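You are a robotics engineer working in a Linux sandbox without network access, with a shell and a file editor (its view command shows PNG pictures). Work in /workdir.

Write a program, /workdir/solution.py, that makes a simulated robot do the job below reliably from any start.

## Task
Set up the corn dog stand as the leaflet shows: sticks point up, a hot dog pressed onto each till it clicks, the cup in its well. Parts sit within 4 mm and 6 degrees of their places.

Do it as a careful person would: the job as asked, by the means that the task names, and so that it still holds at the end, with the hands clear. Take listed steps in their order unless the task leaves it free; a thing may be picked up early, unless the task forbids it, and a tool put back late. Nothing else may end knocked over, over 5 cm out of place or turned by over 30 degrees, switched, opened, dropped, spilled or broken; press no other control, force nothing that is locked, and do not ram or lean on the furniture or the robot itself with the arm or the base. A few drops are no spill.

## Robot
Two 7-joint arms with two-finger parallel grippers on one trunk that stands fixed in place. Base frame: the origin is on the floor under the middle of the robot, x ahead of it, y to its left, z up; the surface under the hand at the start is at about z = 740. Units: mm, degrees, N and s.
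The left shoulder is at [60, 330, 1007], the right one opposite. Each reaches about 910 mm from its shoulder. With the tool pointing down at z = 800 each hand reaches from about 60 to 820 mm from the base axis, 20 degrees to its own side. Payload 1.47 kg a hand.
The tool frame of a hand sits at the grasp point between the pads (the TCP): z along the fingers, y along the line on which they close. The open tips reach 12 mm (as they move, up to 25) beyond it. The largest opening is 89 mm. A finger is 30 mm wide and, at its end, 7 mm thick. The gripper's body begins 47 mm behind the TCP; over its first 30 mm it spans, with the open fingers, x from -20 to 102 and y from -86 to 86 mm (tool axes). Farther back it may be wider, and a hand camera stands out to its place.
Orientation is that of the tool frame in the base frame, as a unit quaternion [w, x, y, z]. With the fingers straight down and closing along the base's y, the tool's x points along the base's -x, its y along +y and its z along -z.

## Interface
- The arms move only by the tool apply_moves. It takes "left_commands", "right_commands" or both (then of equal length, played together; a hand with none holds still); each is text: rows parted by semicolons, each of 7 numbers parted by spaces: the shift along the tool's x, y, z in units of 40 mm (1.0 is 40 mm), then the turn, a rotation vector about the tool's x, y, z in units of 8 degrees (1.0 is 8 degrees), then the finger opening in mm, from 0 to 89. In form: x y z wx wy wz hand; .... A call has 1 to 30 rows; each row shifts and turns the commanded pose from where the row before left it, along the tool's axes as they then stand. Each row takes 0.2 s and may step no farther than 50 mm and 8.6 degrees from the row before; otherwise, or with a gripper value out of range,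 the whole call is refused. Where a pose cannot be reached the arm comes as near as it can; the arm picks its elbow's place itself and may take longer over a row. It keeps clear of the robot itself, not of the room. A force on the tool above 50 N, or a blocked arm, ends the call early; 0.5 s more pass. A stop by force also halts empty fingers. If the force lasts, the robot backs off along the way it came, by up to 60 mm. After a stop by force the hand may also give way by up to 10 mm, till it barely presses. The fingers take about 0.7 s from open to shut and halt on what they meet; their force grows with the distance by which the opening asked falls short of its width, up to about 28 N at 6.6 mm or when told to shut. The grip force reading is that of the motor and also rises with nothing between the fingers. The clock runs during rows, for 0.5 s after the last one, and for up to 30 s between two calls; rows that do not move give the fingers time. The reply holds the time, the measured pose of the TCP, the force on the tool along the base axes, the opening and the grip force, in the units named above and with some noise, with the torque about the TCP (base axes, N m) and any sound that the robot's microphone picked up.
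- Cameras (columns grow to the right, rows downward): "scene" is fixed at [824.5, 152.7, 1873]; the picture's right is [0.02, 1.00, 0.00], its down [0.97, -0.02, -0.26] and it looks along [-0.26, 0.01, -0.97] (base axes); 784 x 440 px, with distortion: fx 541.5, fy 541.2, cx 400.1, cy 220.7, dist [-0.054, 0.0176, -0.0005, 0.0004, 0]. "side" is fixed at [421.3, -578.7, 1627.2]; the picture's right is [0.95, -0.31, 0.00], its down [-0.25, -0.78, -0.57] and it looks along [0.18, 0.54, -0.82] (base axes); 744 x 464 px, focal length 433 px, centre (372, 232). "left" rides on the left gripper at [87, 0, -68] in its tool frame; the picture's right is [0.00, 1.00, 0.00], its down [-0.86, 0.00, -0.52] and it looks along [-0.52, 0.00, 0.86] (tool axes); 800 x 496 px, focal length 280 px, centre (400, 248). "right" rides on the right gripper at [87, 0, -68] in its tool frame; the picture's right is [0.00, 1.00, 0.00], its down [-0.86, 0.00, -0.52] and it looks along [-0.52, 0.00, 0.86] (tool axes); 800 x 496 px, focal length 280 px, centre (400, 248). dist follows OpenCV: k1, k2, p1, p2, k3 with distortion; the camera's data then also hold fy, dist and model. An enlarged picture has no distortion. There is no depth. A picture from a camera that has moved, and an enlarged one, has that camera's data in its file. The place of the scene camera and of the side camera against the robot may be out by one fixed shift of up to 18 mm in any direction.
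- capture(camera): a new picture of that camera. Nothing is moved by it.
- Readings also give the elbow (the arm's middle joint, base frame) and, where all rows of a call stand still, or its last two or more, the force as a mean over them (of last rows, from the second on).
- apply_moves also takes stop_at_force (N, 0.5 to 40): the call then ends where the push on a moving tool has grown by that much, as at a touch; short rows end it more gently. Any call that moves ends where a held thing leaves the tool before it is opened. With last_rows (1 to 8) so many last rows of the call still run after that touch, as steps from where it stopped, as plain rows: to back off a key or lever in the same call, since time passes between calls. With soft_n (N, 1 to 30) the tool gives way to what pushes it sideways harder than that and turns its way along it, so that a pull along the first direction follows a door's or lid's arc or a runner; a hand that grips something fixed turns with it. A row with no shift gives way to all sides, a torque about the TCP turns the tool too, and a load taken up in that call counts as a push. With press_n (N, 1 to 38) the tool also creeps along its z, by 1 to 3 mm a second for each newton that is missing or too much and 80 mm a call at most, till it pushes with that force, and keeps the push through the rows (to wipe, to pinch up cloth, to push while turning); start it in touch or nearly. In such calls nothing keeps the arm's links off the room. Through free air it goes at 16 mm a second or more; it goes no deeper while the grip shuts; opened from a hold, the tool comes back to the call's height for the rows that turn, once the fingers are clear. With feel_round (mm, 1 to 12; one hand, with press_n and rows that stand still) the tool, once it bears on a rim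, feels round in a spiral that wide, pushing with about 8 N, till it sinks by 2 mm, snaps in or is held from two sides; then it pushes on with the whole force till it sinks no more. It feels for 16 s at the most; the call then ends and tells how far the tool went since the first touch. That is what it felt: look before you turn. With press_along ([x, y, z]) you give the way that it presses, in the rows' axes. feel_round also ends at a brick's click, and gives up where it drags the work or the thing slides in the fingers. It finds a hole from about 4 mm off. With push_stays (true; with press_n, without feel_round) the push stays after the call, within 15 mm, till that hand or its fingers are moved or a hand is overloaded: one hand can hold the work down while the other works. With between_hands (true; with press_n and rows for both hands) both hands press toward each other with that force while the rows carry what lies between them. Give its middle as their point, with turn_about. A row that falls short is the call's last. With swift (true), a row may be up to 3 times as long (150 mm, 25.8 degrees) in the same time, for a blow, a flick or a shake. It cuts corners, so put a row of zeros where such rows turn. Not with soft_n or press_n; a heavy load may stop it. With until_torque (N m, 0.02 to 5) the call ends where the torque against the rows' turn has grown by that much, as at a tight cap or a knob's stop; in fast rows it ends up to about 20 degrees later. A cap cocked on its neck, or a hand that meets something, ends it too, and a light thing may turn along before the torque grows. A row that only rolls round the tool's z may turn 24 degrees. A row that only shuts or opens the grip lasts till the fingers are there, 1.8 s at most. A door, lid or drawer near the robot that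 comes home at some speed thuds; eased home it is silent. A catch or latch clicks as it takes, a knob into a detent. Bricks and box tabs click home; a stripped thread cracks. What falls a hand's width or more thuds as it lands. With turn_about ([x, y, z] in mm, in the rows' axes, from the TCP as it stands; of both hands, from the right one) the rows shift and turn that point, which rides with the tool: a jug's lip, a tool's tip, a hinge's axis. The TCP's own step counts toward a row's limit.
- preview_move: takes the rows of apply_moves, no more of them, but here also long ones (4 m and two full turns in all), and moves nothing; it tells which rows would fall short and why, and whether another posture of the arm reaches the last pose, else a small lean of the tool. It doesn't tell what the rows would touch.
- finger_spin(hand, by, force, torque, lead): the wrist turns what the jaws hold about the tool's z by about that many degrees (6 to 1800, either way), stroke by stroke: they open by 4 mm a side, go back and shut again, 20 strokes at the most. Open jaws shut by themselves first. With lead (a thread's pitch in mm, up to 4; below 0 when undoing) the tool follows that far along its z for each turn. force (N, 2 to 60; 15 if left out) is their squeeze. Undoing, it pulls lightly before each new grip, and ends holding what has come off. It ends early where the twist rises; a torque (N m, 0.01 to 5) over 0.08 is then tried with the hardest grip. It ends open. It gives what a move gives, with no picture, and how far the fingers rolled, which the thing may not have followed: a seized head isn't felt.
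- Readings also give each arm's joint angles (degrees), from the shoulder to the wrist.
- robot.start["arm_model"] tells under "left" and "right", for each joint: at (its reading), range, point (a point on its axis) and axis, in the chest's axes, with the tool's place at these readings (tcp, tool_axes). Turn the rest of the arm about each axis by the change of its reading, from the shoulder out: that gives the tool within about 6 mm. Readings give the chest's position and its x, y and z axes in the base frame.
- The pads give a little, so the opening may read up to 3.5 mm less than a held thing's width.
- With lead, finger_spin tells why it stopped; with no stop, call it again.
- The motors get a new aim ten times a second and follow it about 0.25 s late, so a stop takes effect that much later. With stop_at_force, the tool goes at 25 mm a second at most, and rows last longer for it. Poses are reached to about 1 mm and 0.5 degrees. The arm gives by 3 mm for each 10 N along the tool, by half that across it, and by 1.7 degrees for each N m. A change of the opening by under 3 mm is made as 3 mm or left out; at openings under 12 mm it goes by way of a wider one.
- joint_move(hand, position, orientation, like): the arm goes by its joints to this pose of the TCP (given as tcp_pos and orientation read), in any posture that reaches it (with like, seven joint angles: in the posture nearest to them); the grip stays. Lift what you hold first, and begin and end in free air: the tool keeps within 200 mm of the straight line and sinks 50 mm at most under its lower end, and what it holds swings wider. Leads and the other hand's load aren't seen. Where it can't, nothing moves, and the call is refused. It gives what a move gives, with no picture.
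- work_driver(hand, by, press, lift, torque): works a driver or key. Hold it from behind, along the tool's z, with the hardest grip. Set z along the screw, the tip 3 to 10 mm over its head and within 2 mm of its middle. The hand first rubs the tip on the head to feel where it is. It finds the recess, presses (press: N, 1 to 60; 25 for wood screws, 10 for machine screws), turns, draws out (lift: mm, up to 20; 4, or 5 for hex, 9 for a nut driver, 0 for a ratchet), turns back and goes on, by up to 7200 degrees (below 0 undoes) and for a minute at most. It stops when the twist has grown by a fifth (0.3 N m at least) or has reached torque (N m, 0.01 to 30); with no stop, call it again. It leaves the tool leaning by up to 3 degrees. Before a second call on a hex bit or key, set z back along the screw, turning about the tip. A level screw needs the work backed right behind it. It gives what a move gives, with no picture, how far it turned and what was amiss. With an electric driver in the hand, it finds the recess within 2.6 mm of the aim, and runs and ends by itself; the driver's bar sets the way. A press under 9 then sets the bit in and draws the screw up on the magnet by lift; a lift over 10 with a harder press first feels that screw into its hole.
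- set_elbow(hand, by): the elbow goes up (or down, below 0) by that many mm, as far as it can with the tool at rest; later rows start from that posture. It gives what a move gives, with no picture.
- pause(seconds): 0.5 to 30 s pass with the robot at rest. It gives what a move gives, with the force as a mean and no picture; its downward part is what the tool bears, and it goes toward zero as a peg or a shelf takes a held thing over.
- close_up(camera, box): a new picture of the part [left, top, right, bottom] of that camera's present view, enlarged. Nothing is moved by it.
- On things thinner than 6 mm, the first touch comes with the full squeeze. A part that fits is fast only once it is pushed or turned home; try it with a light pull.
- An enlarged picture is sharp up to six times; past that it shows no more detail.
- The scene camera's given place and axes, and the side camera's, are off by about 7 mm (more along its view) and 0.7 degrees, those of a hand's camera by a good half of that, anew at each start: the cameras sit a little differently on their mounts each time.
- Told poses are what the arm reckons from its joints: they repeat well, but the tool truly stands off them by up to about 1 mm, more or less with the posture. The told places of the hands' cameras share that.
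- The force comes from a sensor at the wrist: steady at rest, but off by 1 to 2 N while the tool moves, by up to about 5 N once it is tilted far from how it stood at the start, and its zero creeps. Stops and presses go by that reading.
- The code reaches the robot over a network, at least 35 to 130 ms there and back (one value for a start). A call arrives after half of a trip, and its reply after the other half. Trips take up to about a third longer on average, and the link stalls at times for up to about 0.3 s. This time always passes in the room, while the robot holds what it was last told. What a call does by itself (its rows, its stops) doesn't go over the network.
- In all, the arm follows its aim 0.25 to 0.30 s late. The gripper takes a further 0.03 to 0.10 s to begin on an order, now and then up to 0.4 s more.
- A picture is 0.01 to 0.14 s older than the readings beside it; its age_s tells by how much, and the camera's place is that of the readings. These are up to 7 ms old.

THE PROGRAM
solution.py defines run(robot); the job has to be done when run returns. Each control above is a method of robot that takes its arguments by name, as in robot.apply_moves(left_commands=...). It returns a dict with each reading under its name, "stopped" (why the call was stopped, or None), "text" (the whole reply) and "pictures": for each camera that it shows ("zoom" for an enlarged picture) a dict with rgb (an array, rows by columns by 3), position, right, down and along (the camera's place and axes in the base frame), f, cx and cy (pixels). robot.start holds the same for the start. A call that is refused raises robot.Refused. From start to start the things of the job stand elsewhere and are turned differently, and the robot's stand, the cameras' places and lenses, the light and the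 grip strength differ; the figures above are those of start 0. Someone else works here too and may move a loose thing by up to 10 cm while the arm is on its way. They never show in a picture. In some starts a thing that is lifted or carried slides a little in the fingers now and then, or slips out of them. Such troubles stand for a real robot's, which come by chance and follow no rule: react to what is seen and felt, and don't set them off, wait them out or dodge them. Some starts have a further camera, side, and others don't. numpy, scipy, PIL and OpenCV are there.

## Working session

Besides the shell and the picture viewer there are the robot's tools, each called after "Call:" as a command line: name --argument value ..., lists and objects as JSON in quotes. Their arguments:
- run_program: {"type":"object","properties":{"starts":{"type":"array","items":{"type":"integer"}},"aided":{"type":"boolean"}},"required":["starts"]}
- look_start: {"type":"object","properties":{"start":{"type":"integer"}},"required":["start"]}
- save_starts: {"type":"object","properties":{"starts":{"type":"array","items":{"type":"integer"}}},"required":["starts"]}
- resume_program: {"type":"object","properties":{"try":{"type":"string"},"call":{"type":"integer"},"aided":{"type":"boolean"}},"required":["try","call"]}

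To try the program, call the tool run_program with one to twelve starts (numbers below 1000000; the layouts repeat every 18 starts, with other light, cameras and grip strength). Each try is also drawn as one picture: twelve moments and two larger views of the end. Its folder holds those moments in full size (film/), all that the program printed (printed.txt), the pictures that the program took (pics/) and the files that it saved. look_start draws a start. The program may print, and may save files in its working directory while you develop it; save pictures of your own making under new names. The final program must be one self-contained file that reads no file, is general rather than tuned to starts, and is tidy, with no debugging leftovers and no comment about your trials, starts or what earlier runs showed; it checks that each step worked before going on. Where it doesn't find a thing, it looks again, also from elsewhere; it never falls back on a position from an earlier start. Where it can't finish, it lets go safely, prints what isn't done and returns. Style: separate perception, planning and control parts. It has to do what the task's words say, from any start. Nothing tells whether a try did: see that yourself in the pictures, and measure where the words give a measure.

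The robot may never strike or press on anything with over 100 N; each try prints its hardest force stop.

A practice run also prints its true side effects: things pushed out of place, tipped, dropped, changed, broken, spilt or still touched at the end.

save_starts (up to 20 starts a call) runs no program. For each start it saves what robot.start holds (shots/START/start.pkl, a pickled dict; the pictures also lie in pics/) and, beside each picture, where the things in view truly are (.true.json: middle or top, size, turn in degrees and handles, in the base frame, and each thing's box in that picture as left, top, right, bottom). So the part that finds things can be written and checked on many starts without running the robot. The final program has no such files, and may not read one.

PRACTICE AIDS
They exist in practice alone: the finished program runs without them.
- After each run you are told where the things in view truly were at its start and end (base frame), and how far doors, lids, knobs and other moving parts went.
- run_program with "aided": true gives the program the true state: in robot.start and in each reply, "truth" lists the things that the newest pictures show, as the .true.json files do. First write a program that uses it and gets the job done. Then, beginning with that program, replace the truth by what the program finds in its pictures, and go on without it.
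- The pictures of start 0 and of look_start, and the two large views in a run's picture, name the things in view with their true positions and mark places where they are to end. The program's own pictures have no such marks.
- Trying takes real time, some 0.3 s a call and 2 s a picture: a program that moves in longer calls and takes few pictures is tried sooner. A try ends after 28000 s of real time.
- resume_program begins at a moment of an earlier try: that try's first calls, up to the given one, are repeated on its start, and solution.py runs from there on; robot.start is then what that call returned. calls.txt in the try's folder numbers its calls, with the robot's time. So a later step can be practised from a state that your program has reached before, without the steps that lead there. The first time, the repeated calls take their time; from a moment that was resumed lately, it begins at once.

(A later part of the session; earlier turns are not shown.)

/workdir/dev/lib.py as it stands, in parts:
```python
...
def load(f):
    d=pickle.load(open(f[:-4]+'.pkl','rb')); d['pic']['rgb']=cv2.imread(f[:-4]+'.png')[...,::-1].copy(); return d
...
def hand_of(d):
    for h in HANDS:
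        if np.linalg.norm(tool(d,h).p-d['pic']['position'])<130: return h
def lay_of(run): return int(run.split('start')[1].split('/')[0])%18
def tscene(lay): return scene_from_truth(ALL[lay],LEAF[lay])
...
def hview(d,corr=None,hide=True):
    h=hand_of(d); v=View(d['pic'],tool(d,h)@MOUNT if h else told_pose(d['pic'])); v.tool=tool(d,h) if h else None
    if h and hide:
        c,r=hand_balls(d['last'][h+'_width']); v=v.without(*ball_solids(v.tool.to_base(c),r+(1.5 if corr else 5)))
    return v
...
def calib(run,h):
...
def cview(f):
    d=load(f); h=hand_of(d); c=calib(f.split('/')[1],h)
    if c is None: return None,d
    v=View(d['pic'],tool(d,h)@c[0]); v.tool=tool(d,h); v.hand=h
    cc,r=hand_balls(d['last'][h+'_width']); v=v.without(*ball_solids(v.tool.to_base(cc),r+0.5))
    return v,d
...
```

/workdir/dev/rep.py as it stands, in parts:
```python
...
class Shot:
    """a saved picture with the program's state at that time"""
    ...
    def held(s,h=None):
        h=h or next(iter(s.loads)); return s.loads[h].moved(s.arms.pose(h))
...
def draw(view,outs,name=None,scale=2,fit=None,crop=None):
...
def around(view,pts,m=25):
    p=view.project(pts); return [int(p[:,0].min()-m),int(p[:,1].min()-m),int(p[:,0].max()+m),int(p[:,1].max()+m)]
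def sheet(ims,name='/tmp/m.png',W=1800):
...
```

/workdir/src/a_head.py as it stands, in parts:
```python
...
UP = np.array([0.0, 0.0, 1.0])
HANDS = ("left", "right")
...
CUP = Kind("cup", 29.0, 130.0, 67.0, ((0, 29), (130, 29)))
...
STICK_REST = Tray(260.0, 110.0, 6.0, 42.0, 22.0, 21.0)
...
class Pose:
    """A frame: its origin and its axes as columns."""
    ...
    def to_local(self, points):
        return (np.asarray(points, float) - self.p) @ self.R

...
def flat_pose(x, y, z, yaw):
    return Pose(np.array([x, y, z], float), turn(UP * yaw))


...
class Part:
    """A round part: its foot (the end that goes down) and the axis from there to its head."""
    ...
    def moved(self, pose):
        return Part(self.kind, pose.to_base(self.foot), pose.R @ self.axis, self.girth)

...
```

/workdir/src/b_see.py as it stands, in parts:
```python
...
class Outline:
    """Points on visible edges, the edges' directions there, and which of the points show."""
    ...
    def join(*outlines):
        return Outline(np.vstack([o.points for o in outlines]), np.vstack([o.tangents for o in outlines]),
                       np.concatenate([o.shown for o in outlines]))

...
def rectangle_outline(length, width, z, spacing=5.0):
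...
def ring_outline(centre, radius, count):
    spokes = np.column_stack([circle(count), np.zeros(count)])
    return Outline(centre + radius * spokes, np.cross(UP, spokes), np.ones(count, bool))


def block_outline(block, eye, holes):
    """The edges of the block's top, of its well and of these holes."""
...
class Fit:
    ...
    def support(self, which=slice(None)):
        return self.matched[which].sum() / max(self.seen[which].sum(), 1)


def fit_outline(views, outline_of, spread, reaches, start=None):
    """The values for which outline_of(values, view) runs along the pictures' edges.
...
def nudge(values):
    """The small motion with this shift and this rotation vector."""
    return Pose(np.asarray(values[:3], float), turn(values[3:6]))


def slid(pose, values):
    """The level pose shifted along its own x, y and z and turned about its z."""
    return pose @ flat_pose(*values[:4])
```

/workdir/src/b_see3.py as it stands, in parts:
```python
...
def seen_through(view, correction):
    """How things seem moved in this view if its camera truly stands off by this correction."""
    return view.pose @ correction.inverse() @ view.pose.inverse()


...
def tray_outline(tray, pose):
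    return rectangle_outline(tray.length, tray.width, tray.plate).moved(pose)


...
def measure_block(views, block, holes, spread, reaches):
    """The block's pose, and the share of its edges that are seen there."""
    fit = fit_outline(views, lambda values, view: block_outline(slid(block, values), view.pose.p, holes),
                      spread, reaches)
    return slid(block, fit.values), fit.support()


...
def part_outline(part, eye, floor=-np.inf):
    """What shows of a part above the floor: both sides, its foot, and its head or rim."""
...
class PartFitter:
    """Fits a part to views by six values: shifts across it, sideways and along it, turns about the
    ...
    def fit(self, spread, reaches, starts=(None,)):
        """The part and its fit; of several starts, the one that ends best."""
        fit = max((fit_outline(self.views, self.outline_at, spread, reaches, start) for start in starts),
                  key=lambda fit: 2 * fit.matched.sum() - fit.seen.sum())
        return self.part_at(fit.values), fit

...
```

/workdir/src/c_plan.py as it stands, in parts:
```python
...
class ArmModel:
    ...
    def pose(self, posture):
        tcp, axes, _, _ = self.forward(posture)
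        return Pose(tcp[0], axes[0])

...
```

View /tmp/m.png

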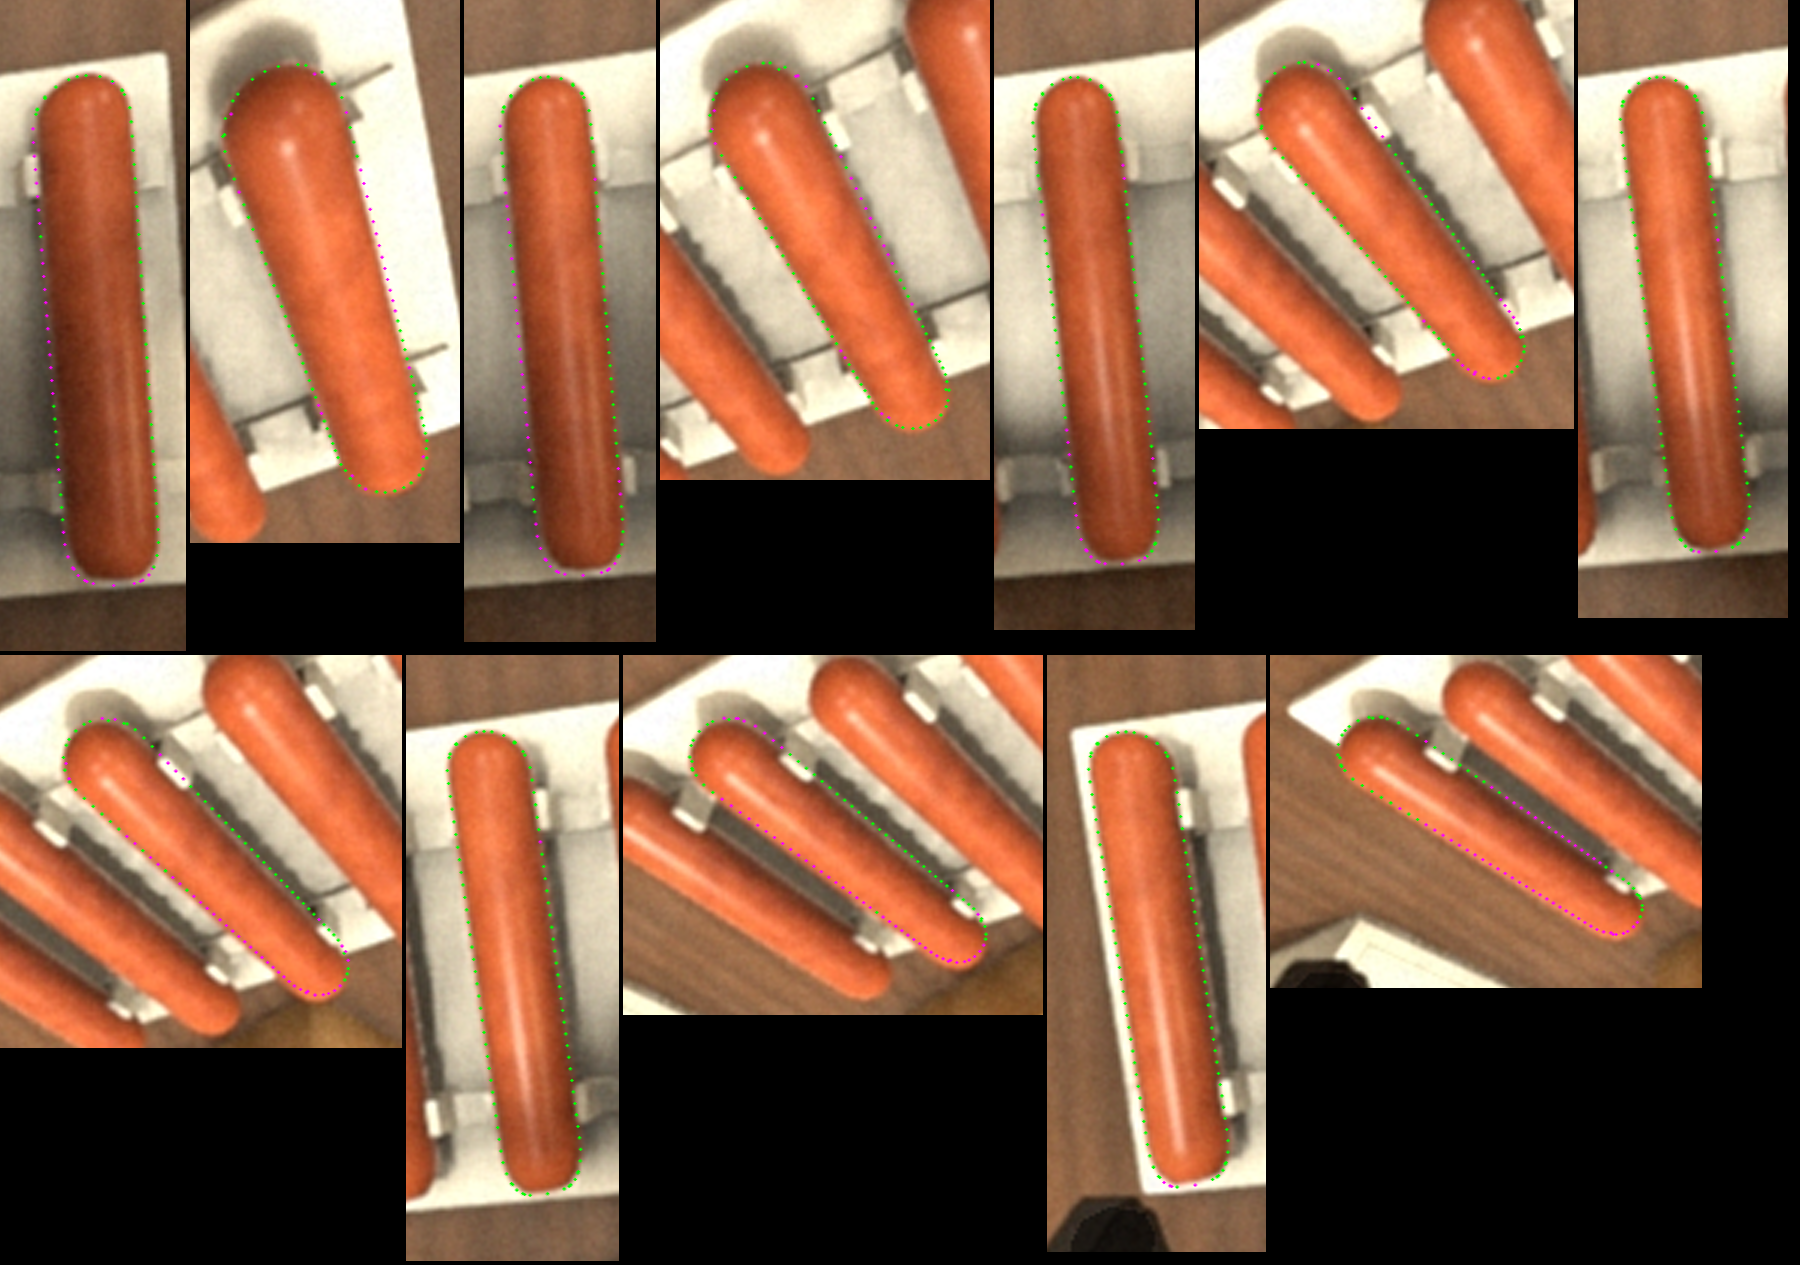

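```bash
cd /workdir && cat > /tmp/a.py <<'EOF'
exec(open('/workdir/dev/lib.py').read())
def test(vs,B,holes,tag):
    out=[]
    for gam in (1.0,2.2):
        ws=[]
        for v in vs:
            w=copy.copy(v); 
            if gam>1: w.rgb=(v.rgb/255)**gam*255
            ws.append(w)
        def outline_of(x,view):
            o=block_outline(Pose(np.zeros(3),np.eye(3)),B.to_local(view.pose.p),holes)
            r=rectangle_outline(360,100,0.); n=len(r.points)
            o.points[:n]+=x[10]*np.cross(UP,r.tangents)*np.sign((np.cross(UP,r.tangents)*r.points).sum(1))[:,None]
            o.shown[n:n+24]=False
            return o.moved(seen_through(view, nudge(x[4:10])) @ slid(B, x))
        for g in (1e-3,1.0):
            f=fit_outline(ws,outline_of,[10,10,10,.05,5,5,10,.012,.012,.012,g],(14,8,4,2,2,2))
            out.append('dz %4.1f mz %4.1f g %5.2f s%.2f'%(f.values[2],f.values[6],f.values[10],f.support()))
    print(tag,' | '.join(out))
for run in ['008_start%d'%i for i in range(1,7)]+['012_start1']:
    ds=[load(f) for f in sorted(glob.glob(f'runs/{run}/*calib*.png'))]
    for h in HANDS:
        vs=[hview(d) for d in ds if hand_of(d)==h]
        if len(vs)>=3: test(vs,tscene(lay_of(run)).block,range(6) if h=='left' or '012' in run else [],run+h[0])
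EOF
OMP_NUM_THREADS=1 python /tmp/a.py
```

```text
008_start2l dz -3.3 mz -2.0 g -0.00 s0.98 | dz -3.3 mz -1.9 g -0.03 s0.98 | dz -3.0 mz -2.6 g -0.00 s0.97 | dz -3.1 mz -2.2 g -0.12 s0.97
008_start2r dz  0.2 mz  1.4 g  0.00 s0.98 | dz  0.2 mz  1.4 g  0.01 s0.98 | dz  0.2 mz  0.8 g -0.00 s0.98 | dz  0.2 mz  1.3 g -0.18 s0.98
008_start3l dz  1.0 mz -3.4 g -0.00 s0.99 | dz  1.0 mz -3.3 g -0.02 s0.98 | dz  0.8 mz -3.5 g -0.00 s0.96 | dz  0.8 mz -3.0 g -0.14 s0.96
008_start3r dz -1.2 mz -0.3 g -0.00 s0.96 | dz -1.1 mz -0.0 g -0.14 s0.96 | dz -1.3 mz -0.5 g -0.00 s0.96 | dz -1.1 mz -0.0 g -0.23 s0.95
008_start4l dz -0.7 mz -1.8 g -0.00 s0.93 | dz -0.7 mz -1.7 g -0.03 s0.93 | dz -0.8 mz -2.5 g -0.00 s0.93 | dz -0.8 mz -2.0 g -0.18 s0.94
008_start5l dz -1.8 mz  8.5 g -0.00 s0.94 | dz -1.8 mz  8.6 g -0.04 s0.94 | dz -1.7 mz  7.6 g -0.00 s0.95 | dz -1.8 mz  8.2 g -0.21 s0.95
008_start5r dz  6.2 mz  2.9 g  0.00 s0.96 | dz  6.2 mz  2.9 g  0.00 s0.96 | dz  6.5 mz  2.3 g -0.00 s0.96 | dz  6.3 mz  2.8 g -0.08 s0.96
008_start6l dz -1.0 mz -1.2 g -0.00 s0.99 | dz -1.0 mz -1.1 g -0.03 s0.99 | dz -1.0 mz -1.4 g -0.00 s0.97 | dz -1.0 mz -1.1 g -0.14 s0.97
008_start6r dz -0.6 mz -2.7 g  0.00 s0.98 | dz -0.5 mz -3.0 g  0.06 s0.98 | dz -0.6 mz -3.2 g -0.00 s0.96 | dz -0.6 mz -2.8 g -0.09 s0.98
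012_start1l dz -0.2 mz -2.2 g  0.00 s0.96 | dz -0.2 mz -2.5 g  0.08 s0.96 | dz -0.2 mz -2.9 g -0.00 s0.96 | dz -0.2 mz -2.6 g -0.10 s0.96
012_start1r dz  1.6 mz  9.5 g  0.00 s0.88 | dz  1.8 mz  8.7 g  0.23 s0.89 | dz  1.7 mz  8.9 g  0.00 s0.92 | dz  1.7 mz  8.6 g  0.11 s0.92
```

```bash
cd /workdir && cat > /tmp/a.py <<'EOF'
exec(open('/workdir/dev/rep.py').read())
M={h:Pose(*pickle.load(open(f'/tmp/mount_{h}.pkl','rb'))) for h in HANDS}
ims=[]
for n in (33,37,38,39,40):
    s=Shot('012',n); p=s.held('left')
    ims.append(draw(s.view,[part_outline(p,s.view.pose.p)],None,2,None,[200,0,600,496] if s.camera=='left' else around(s.view,[p.foot,p.head],100)))
sheet(ims,W=2420)
EOF
python /tmp/a.py
```

```text
(no output)
```

View /tmp/m.png

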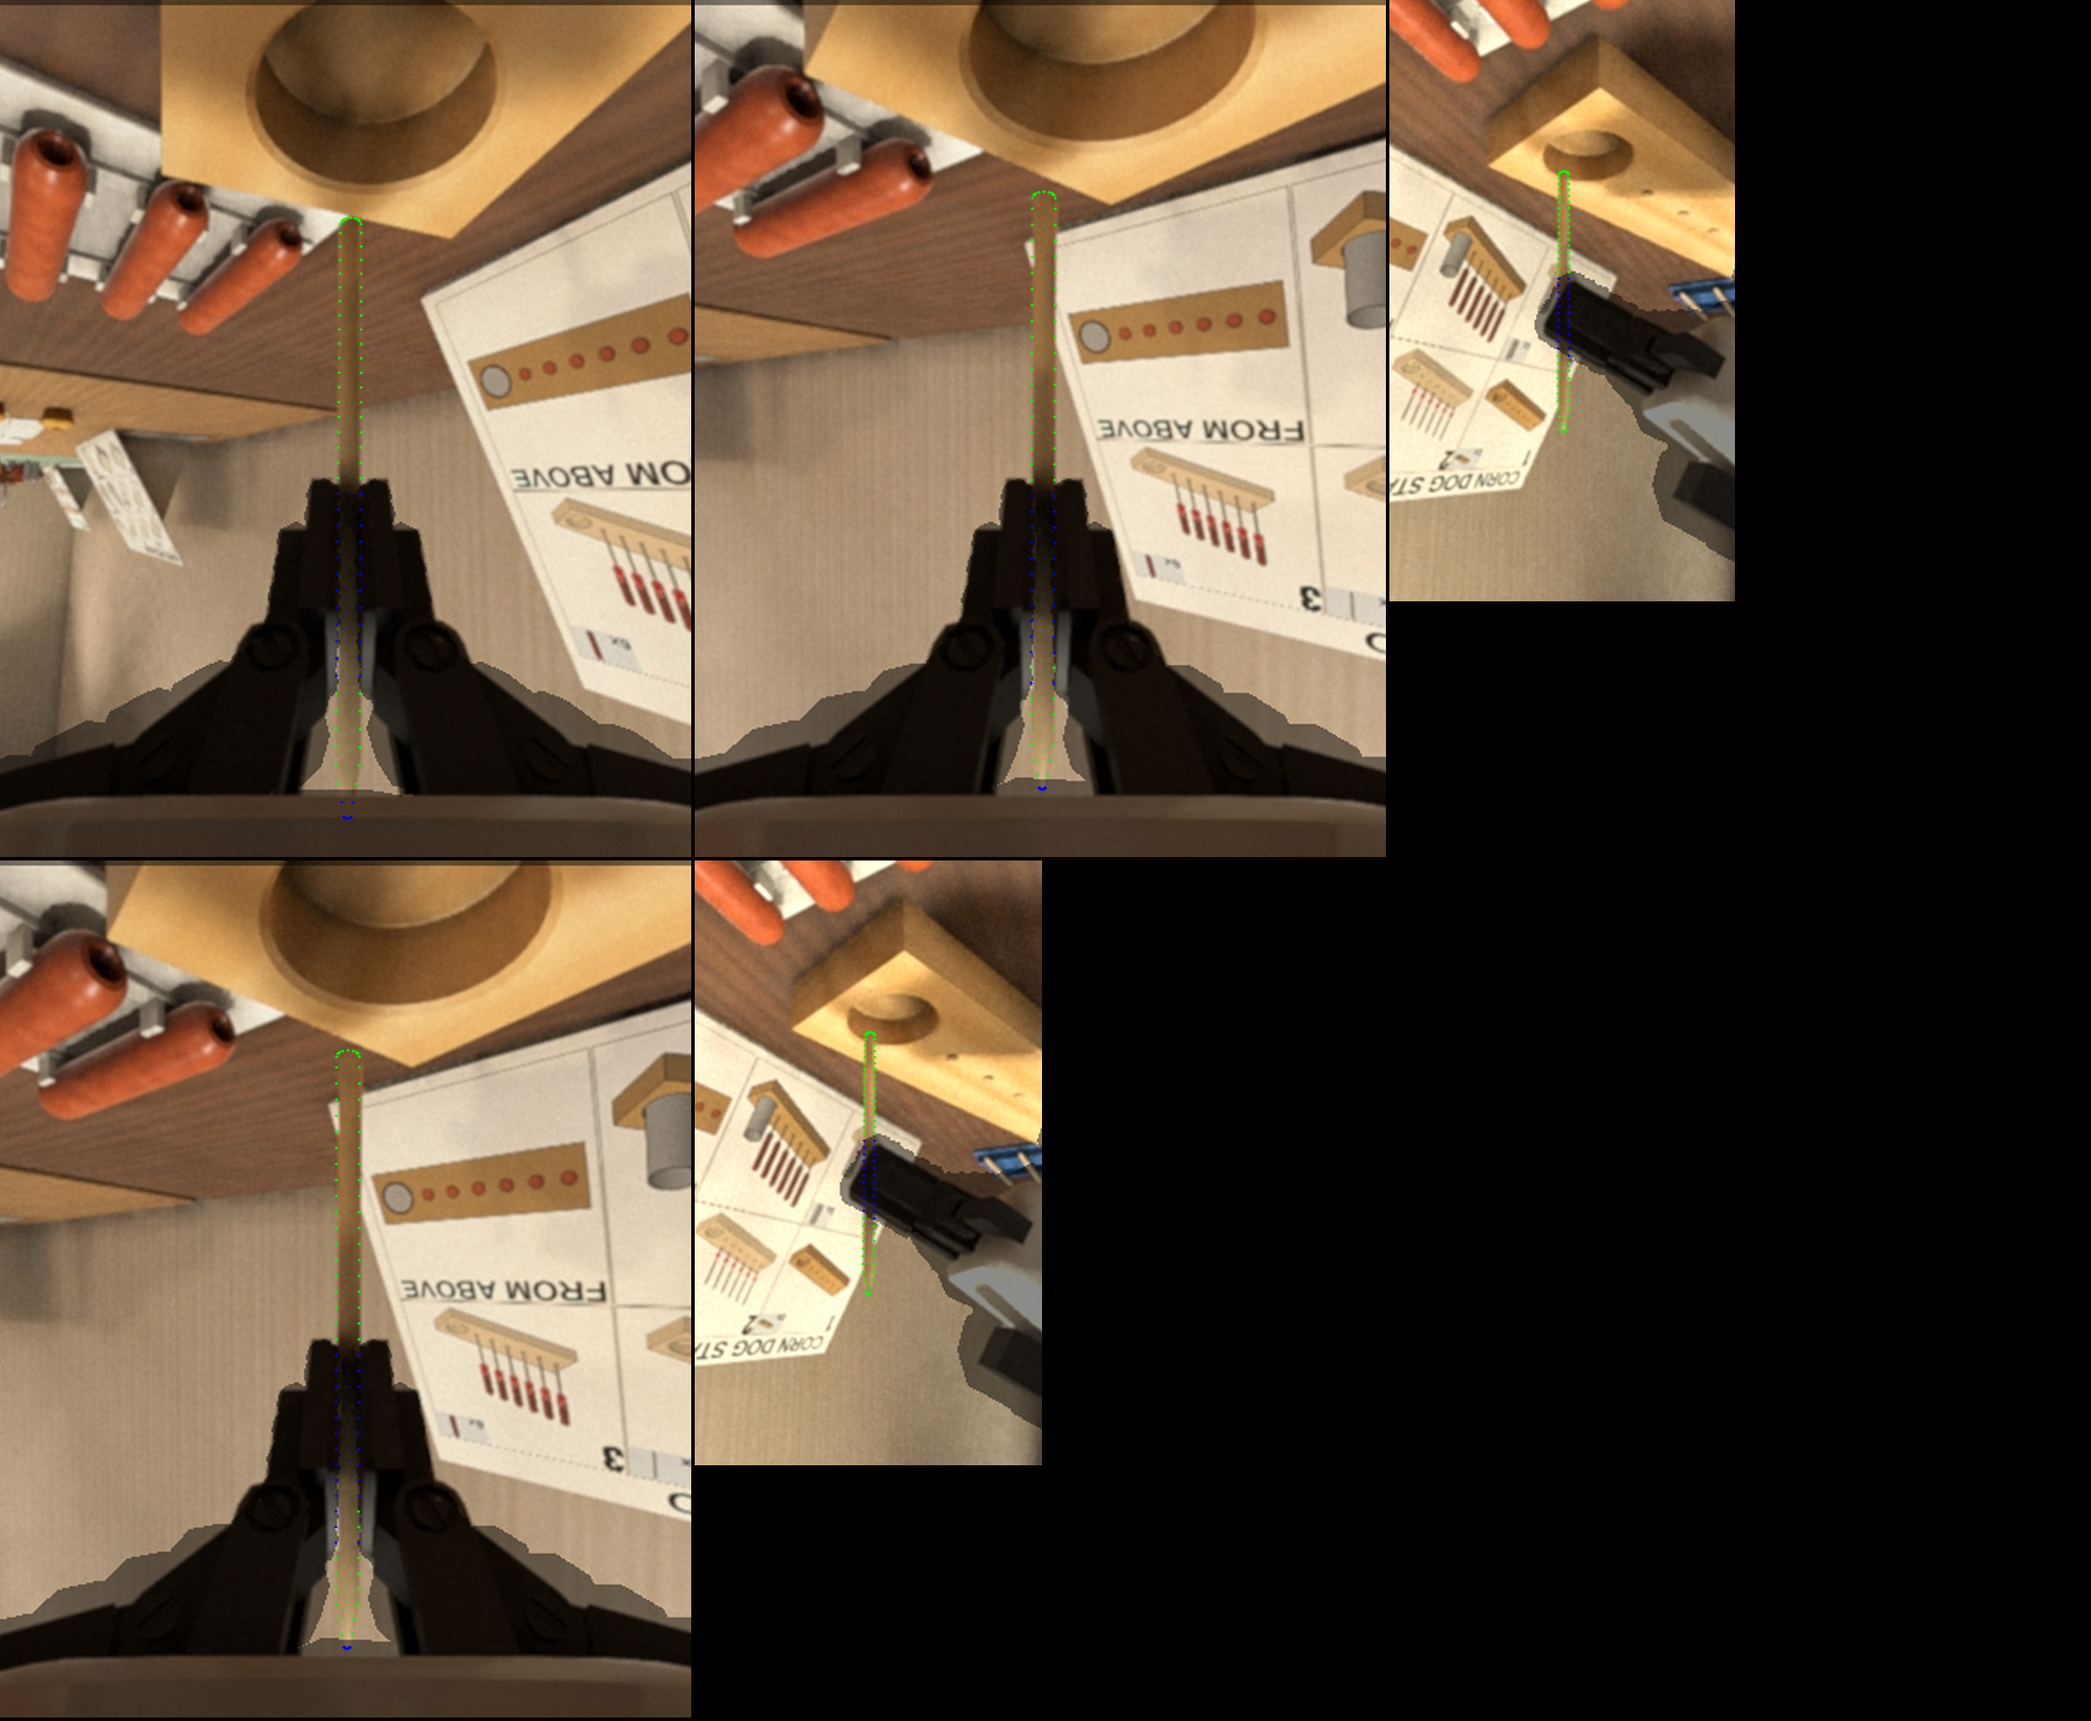

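```bash
cd /workdir && cat > /tmp/a.py <<'EOF'
exec(open('/workdir/dev/rep.py').read())
M={h:Pose(*pickle.load(open(f'/tmp/mount_{h}.pkl','rb'))) for h in HANDS}
ims=[]
for n in (8,10):
    s=Shot('012',n); F=PartFitter([s.view],Part(CUP,np.array([511,-111,740.]),UP)); p,f=F.fit([3,3,.5,.002,.002,.001],(4,3,2,2))
    ims.append(draw(s.view,[part_outline(p,s.view.pose.p)],None,4,f.matched,around(s.view,[p.foot,p.head],60)))
for n in (15,20):
    s=Shot('012',n,M); T=flat_pose(700.7,338,740,np.radians(-1.8))
    o=Outline.join(tray_outline(STICK_REST,T),*[rectangle_outline(260,10,22).moved(T@flat_pose(0,y,0,0)) for y in (-42,42)])
    ims.append(draw(s.view,[o],None,3,None,around(s.view,o.points,10)))
sheet(ims,W=2200)
EOF
python /tmp/a.py
```

```text
(no output)
```

View /tmp/m.png

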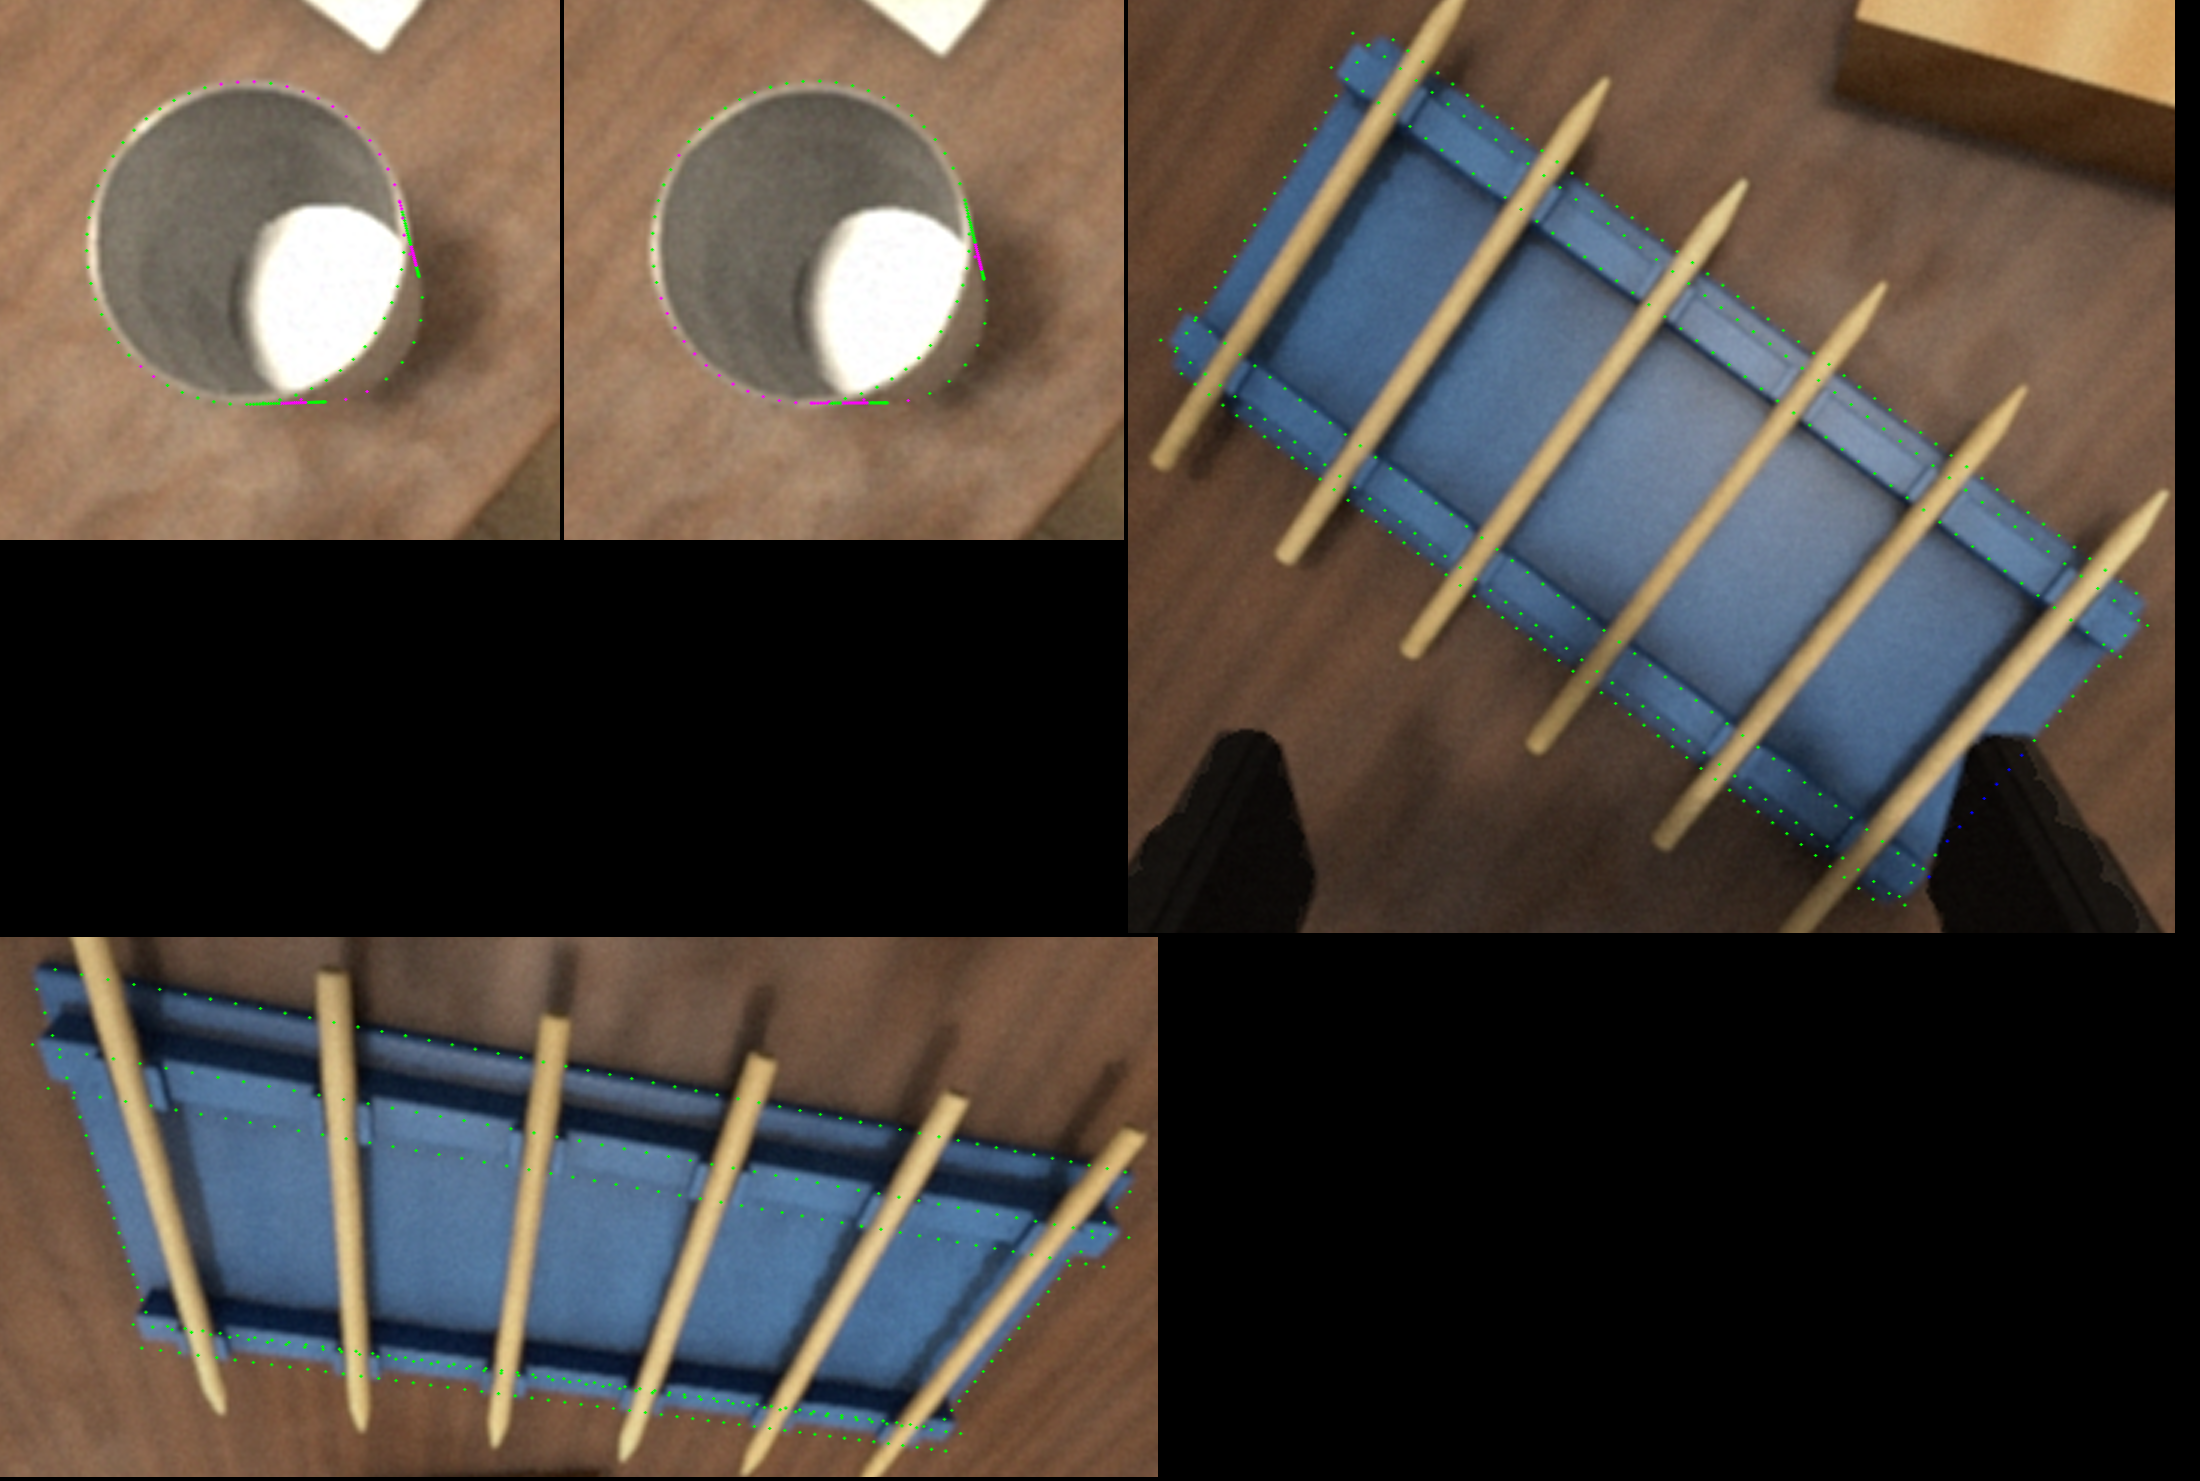

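```bash
cd /workdir && cat > /tmp/a.py <<'EOF'
exec(open('/workdir/dev/lib.py').read())
res=[]
for run in ['008_start%d'%i for i in range(1,7)]:
    for f in sorted(glob.glob(f'runs/{run}/*.png')):
        if 'calib' not in f: continue
        v,d=cview(f)
        if v is None: continue
        B=calib(run,v.hand)[1]
        Bh=measure_block([v],B,range(6) if v.hand=='left' else [],[3,3,2,.02],(4,2,2))[0]
        def outline_of(x,view):
            eye=Bh.to_local(view.pose.p); mouth=np.array([137+x[0],x[2],0]); th=ring_outline(mouth-2*UP,30+x[1],36)
            ex=th.points+(eye-th.points)*2/(eye[2]+2); th.shown=np.linalg.norm(ex-mouth,axis=1)<31.7
            return th.moved(Bh)
        g=fit_outline([v],outline_of,[2,2,2],(3,2,2))
        if g.seen.sum()>30: res.append([*g.values,g.support()])
res=np.array(res); print(len(res),np.round(np.median(res,0),2),np.round(res.std(0),2))
exec(open('/workdir/dev/rep.py').read())
for n in (8,10):
    s=Shot('012',n); g=fit_outline([s.view],lambda x,v:ring_outline(np.array([511+x[0],-111+x[1],870]),27+x[2],60),[3,3,.7],(3,2,2)); print(np.round(g.values,2),g.support())
EOF
OMP_NUM_THREADS=1 python /tmp/a.py; ls runs/008_start2 | tail -22 | tr '\n' ' '
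```

```text
31 [-0.1 -0.4 -0.   1. ] [0.3 0.2 0.2 0.1]
[-0.1 -0.2  0.5] 0.7666666666666667
[0.  0.5 0.6] 0.7666666666666667
066_cup.pkl 066_cup.png 067_hover.pkl 067_hover.png 068_gripped.pkl 068_gripped.png 069_above.pkl 069_above.png 070_abovez.pkl 070_abovez.png 071_away.pkl 071_away.png 072_check.pkl 072_check.png 073_end.pkl 073_end.png calls.txt film film.png pics printed.txt solution.py 
```

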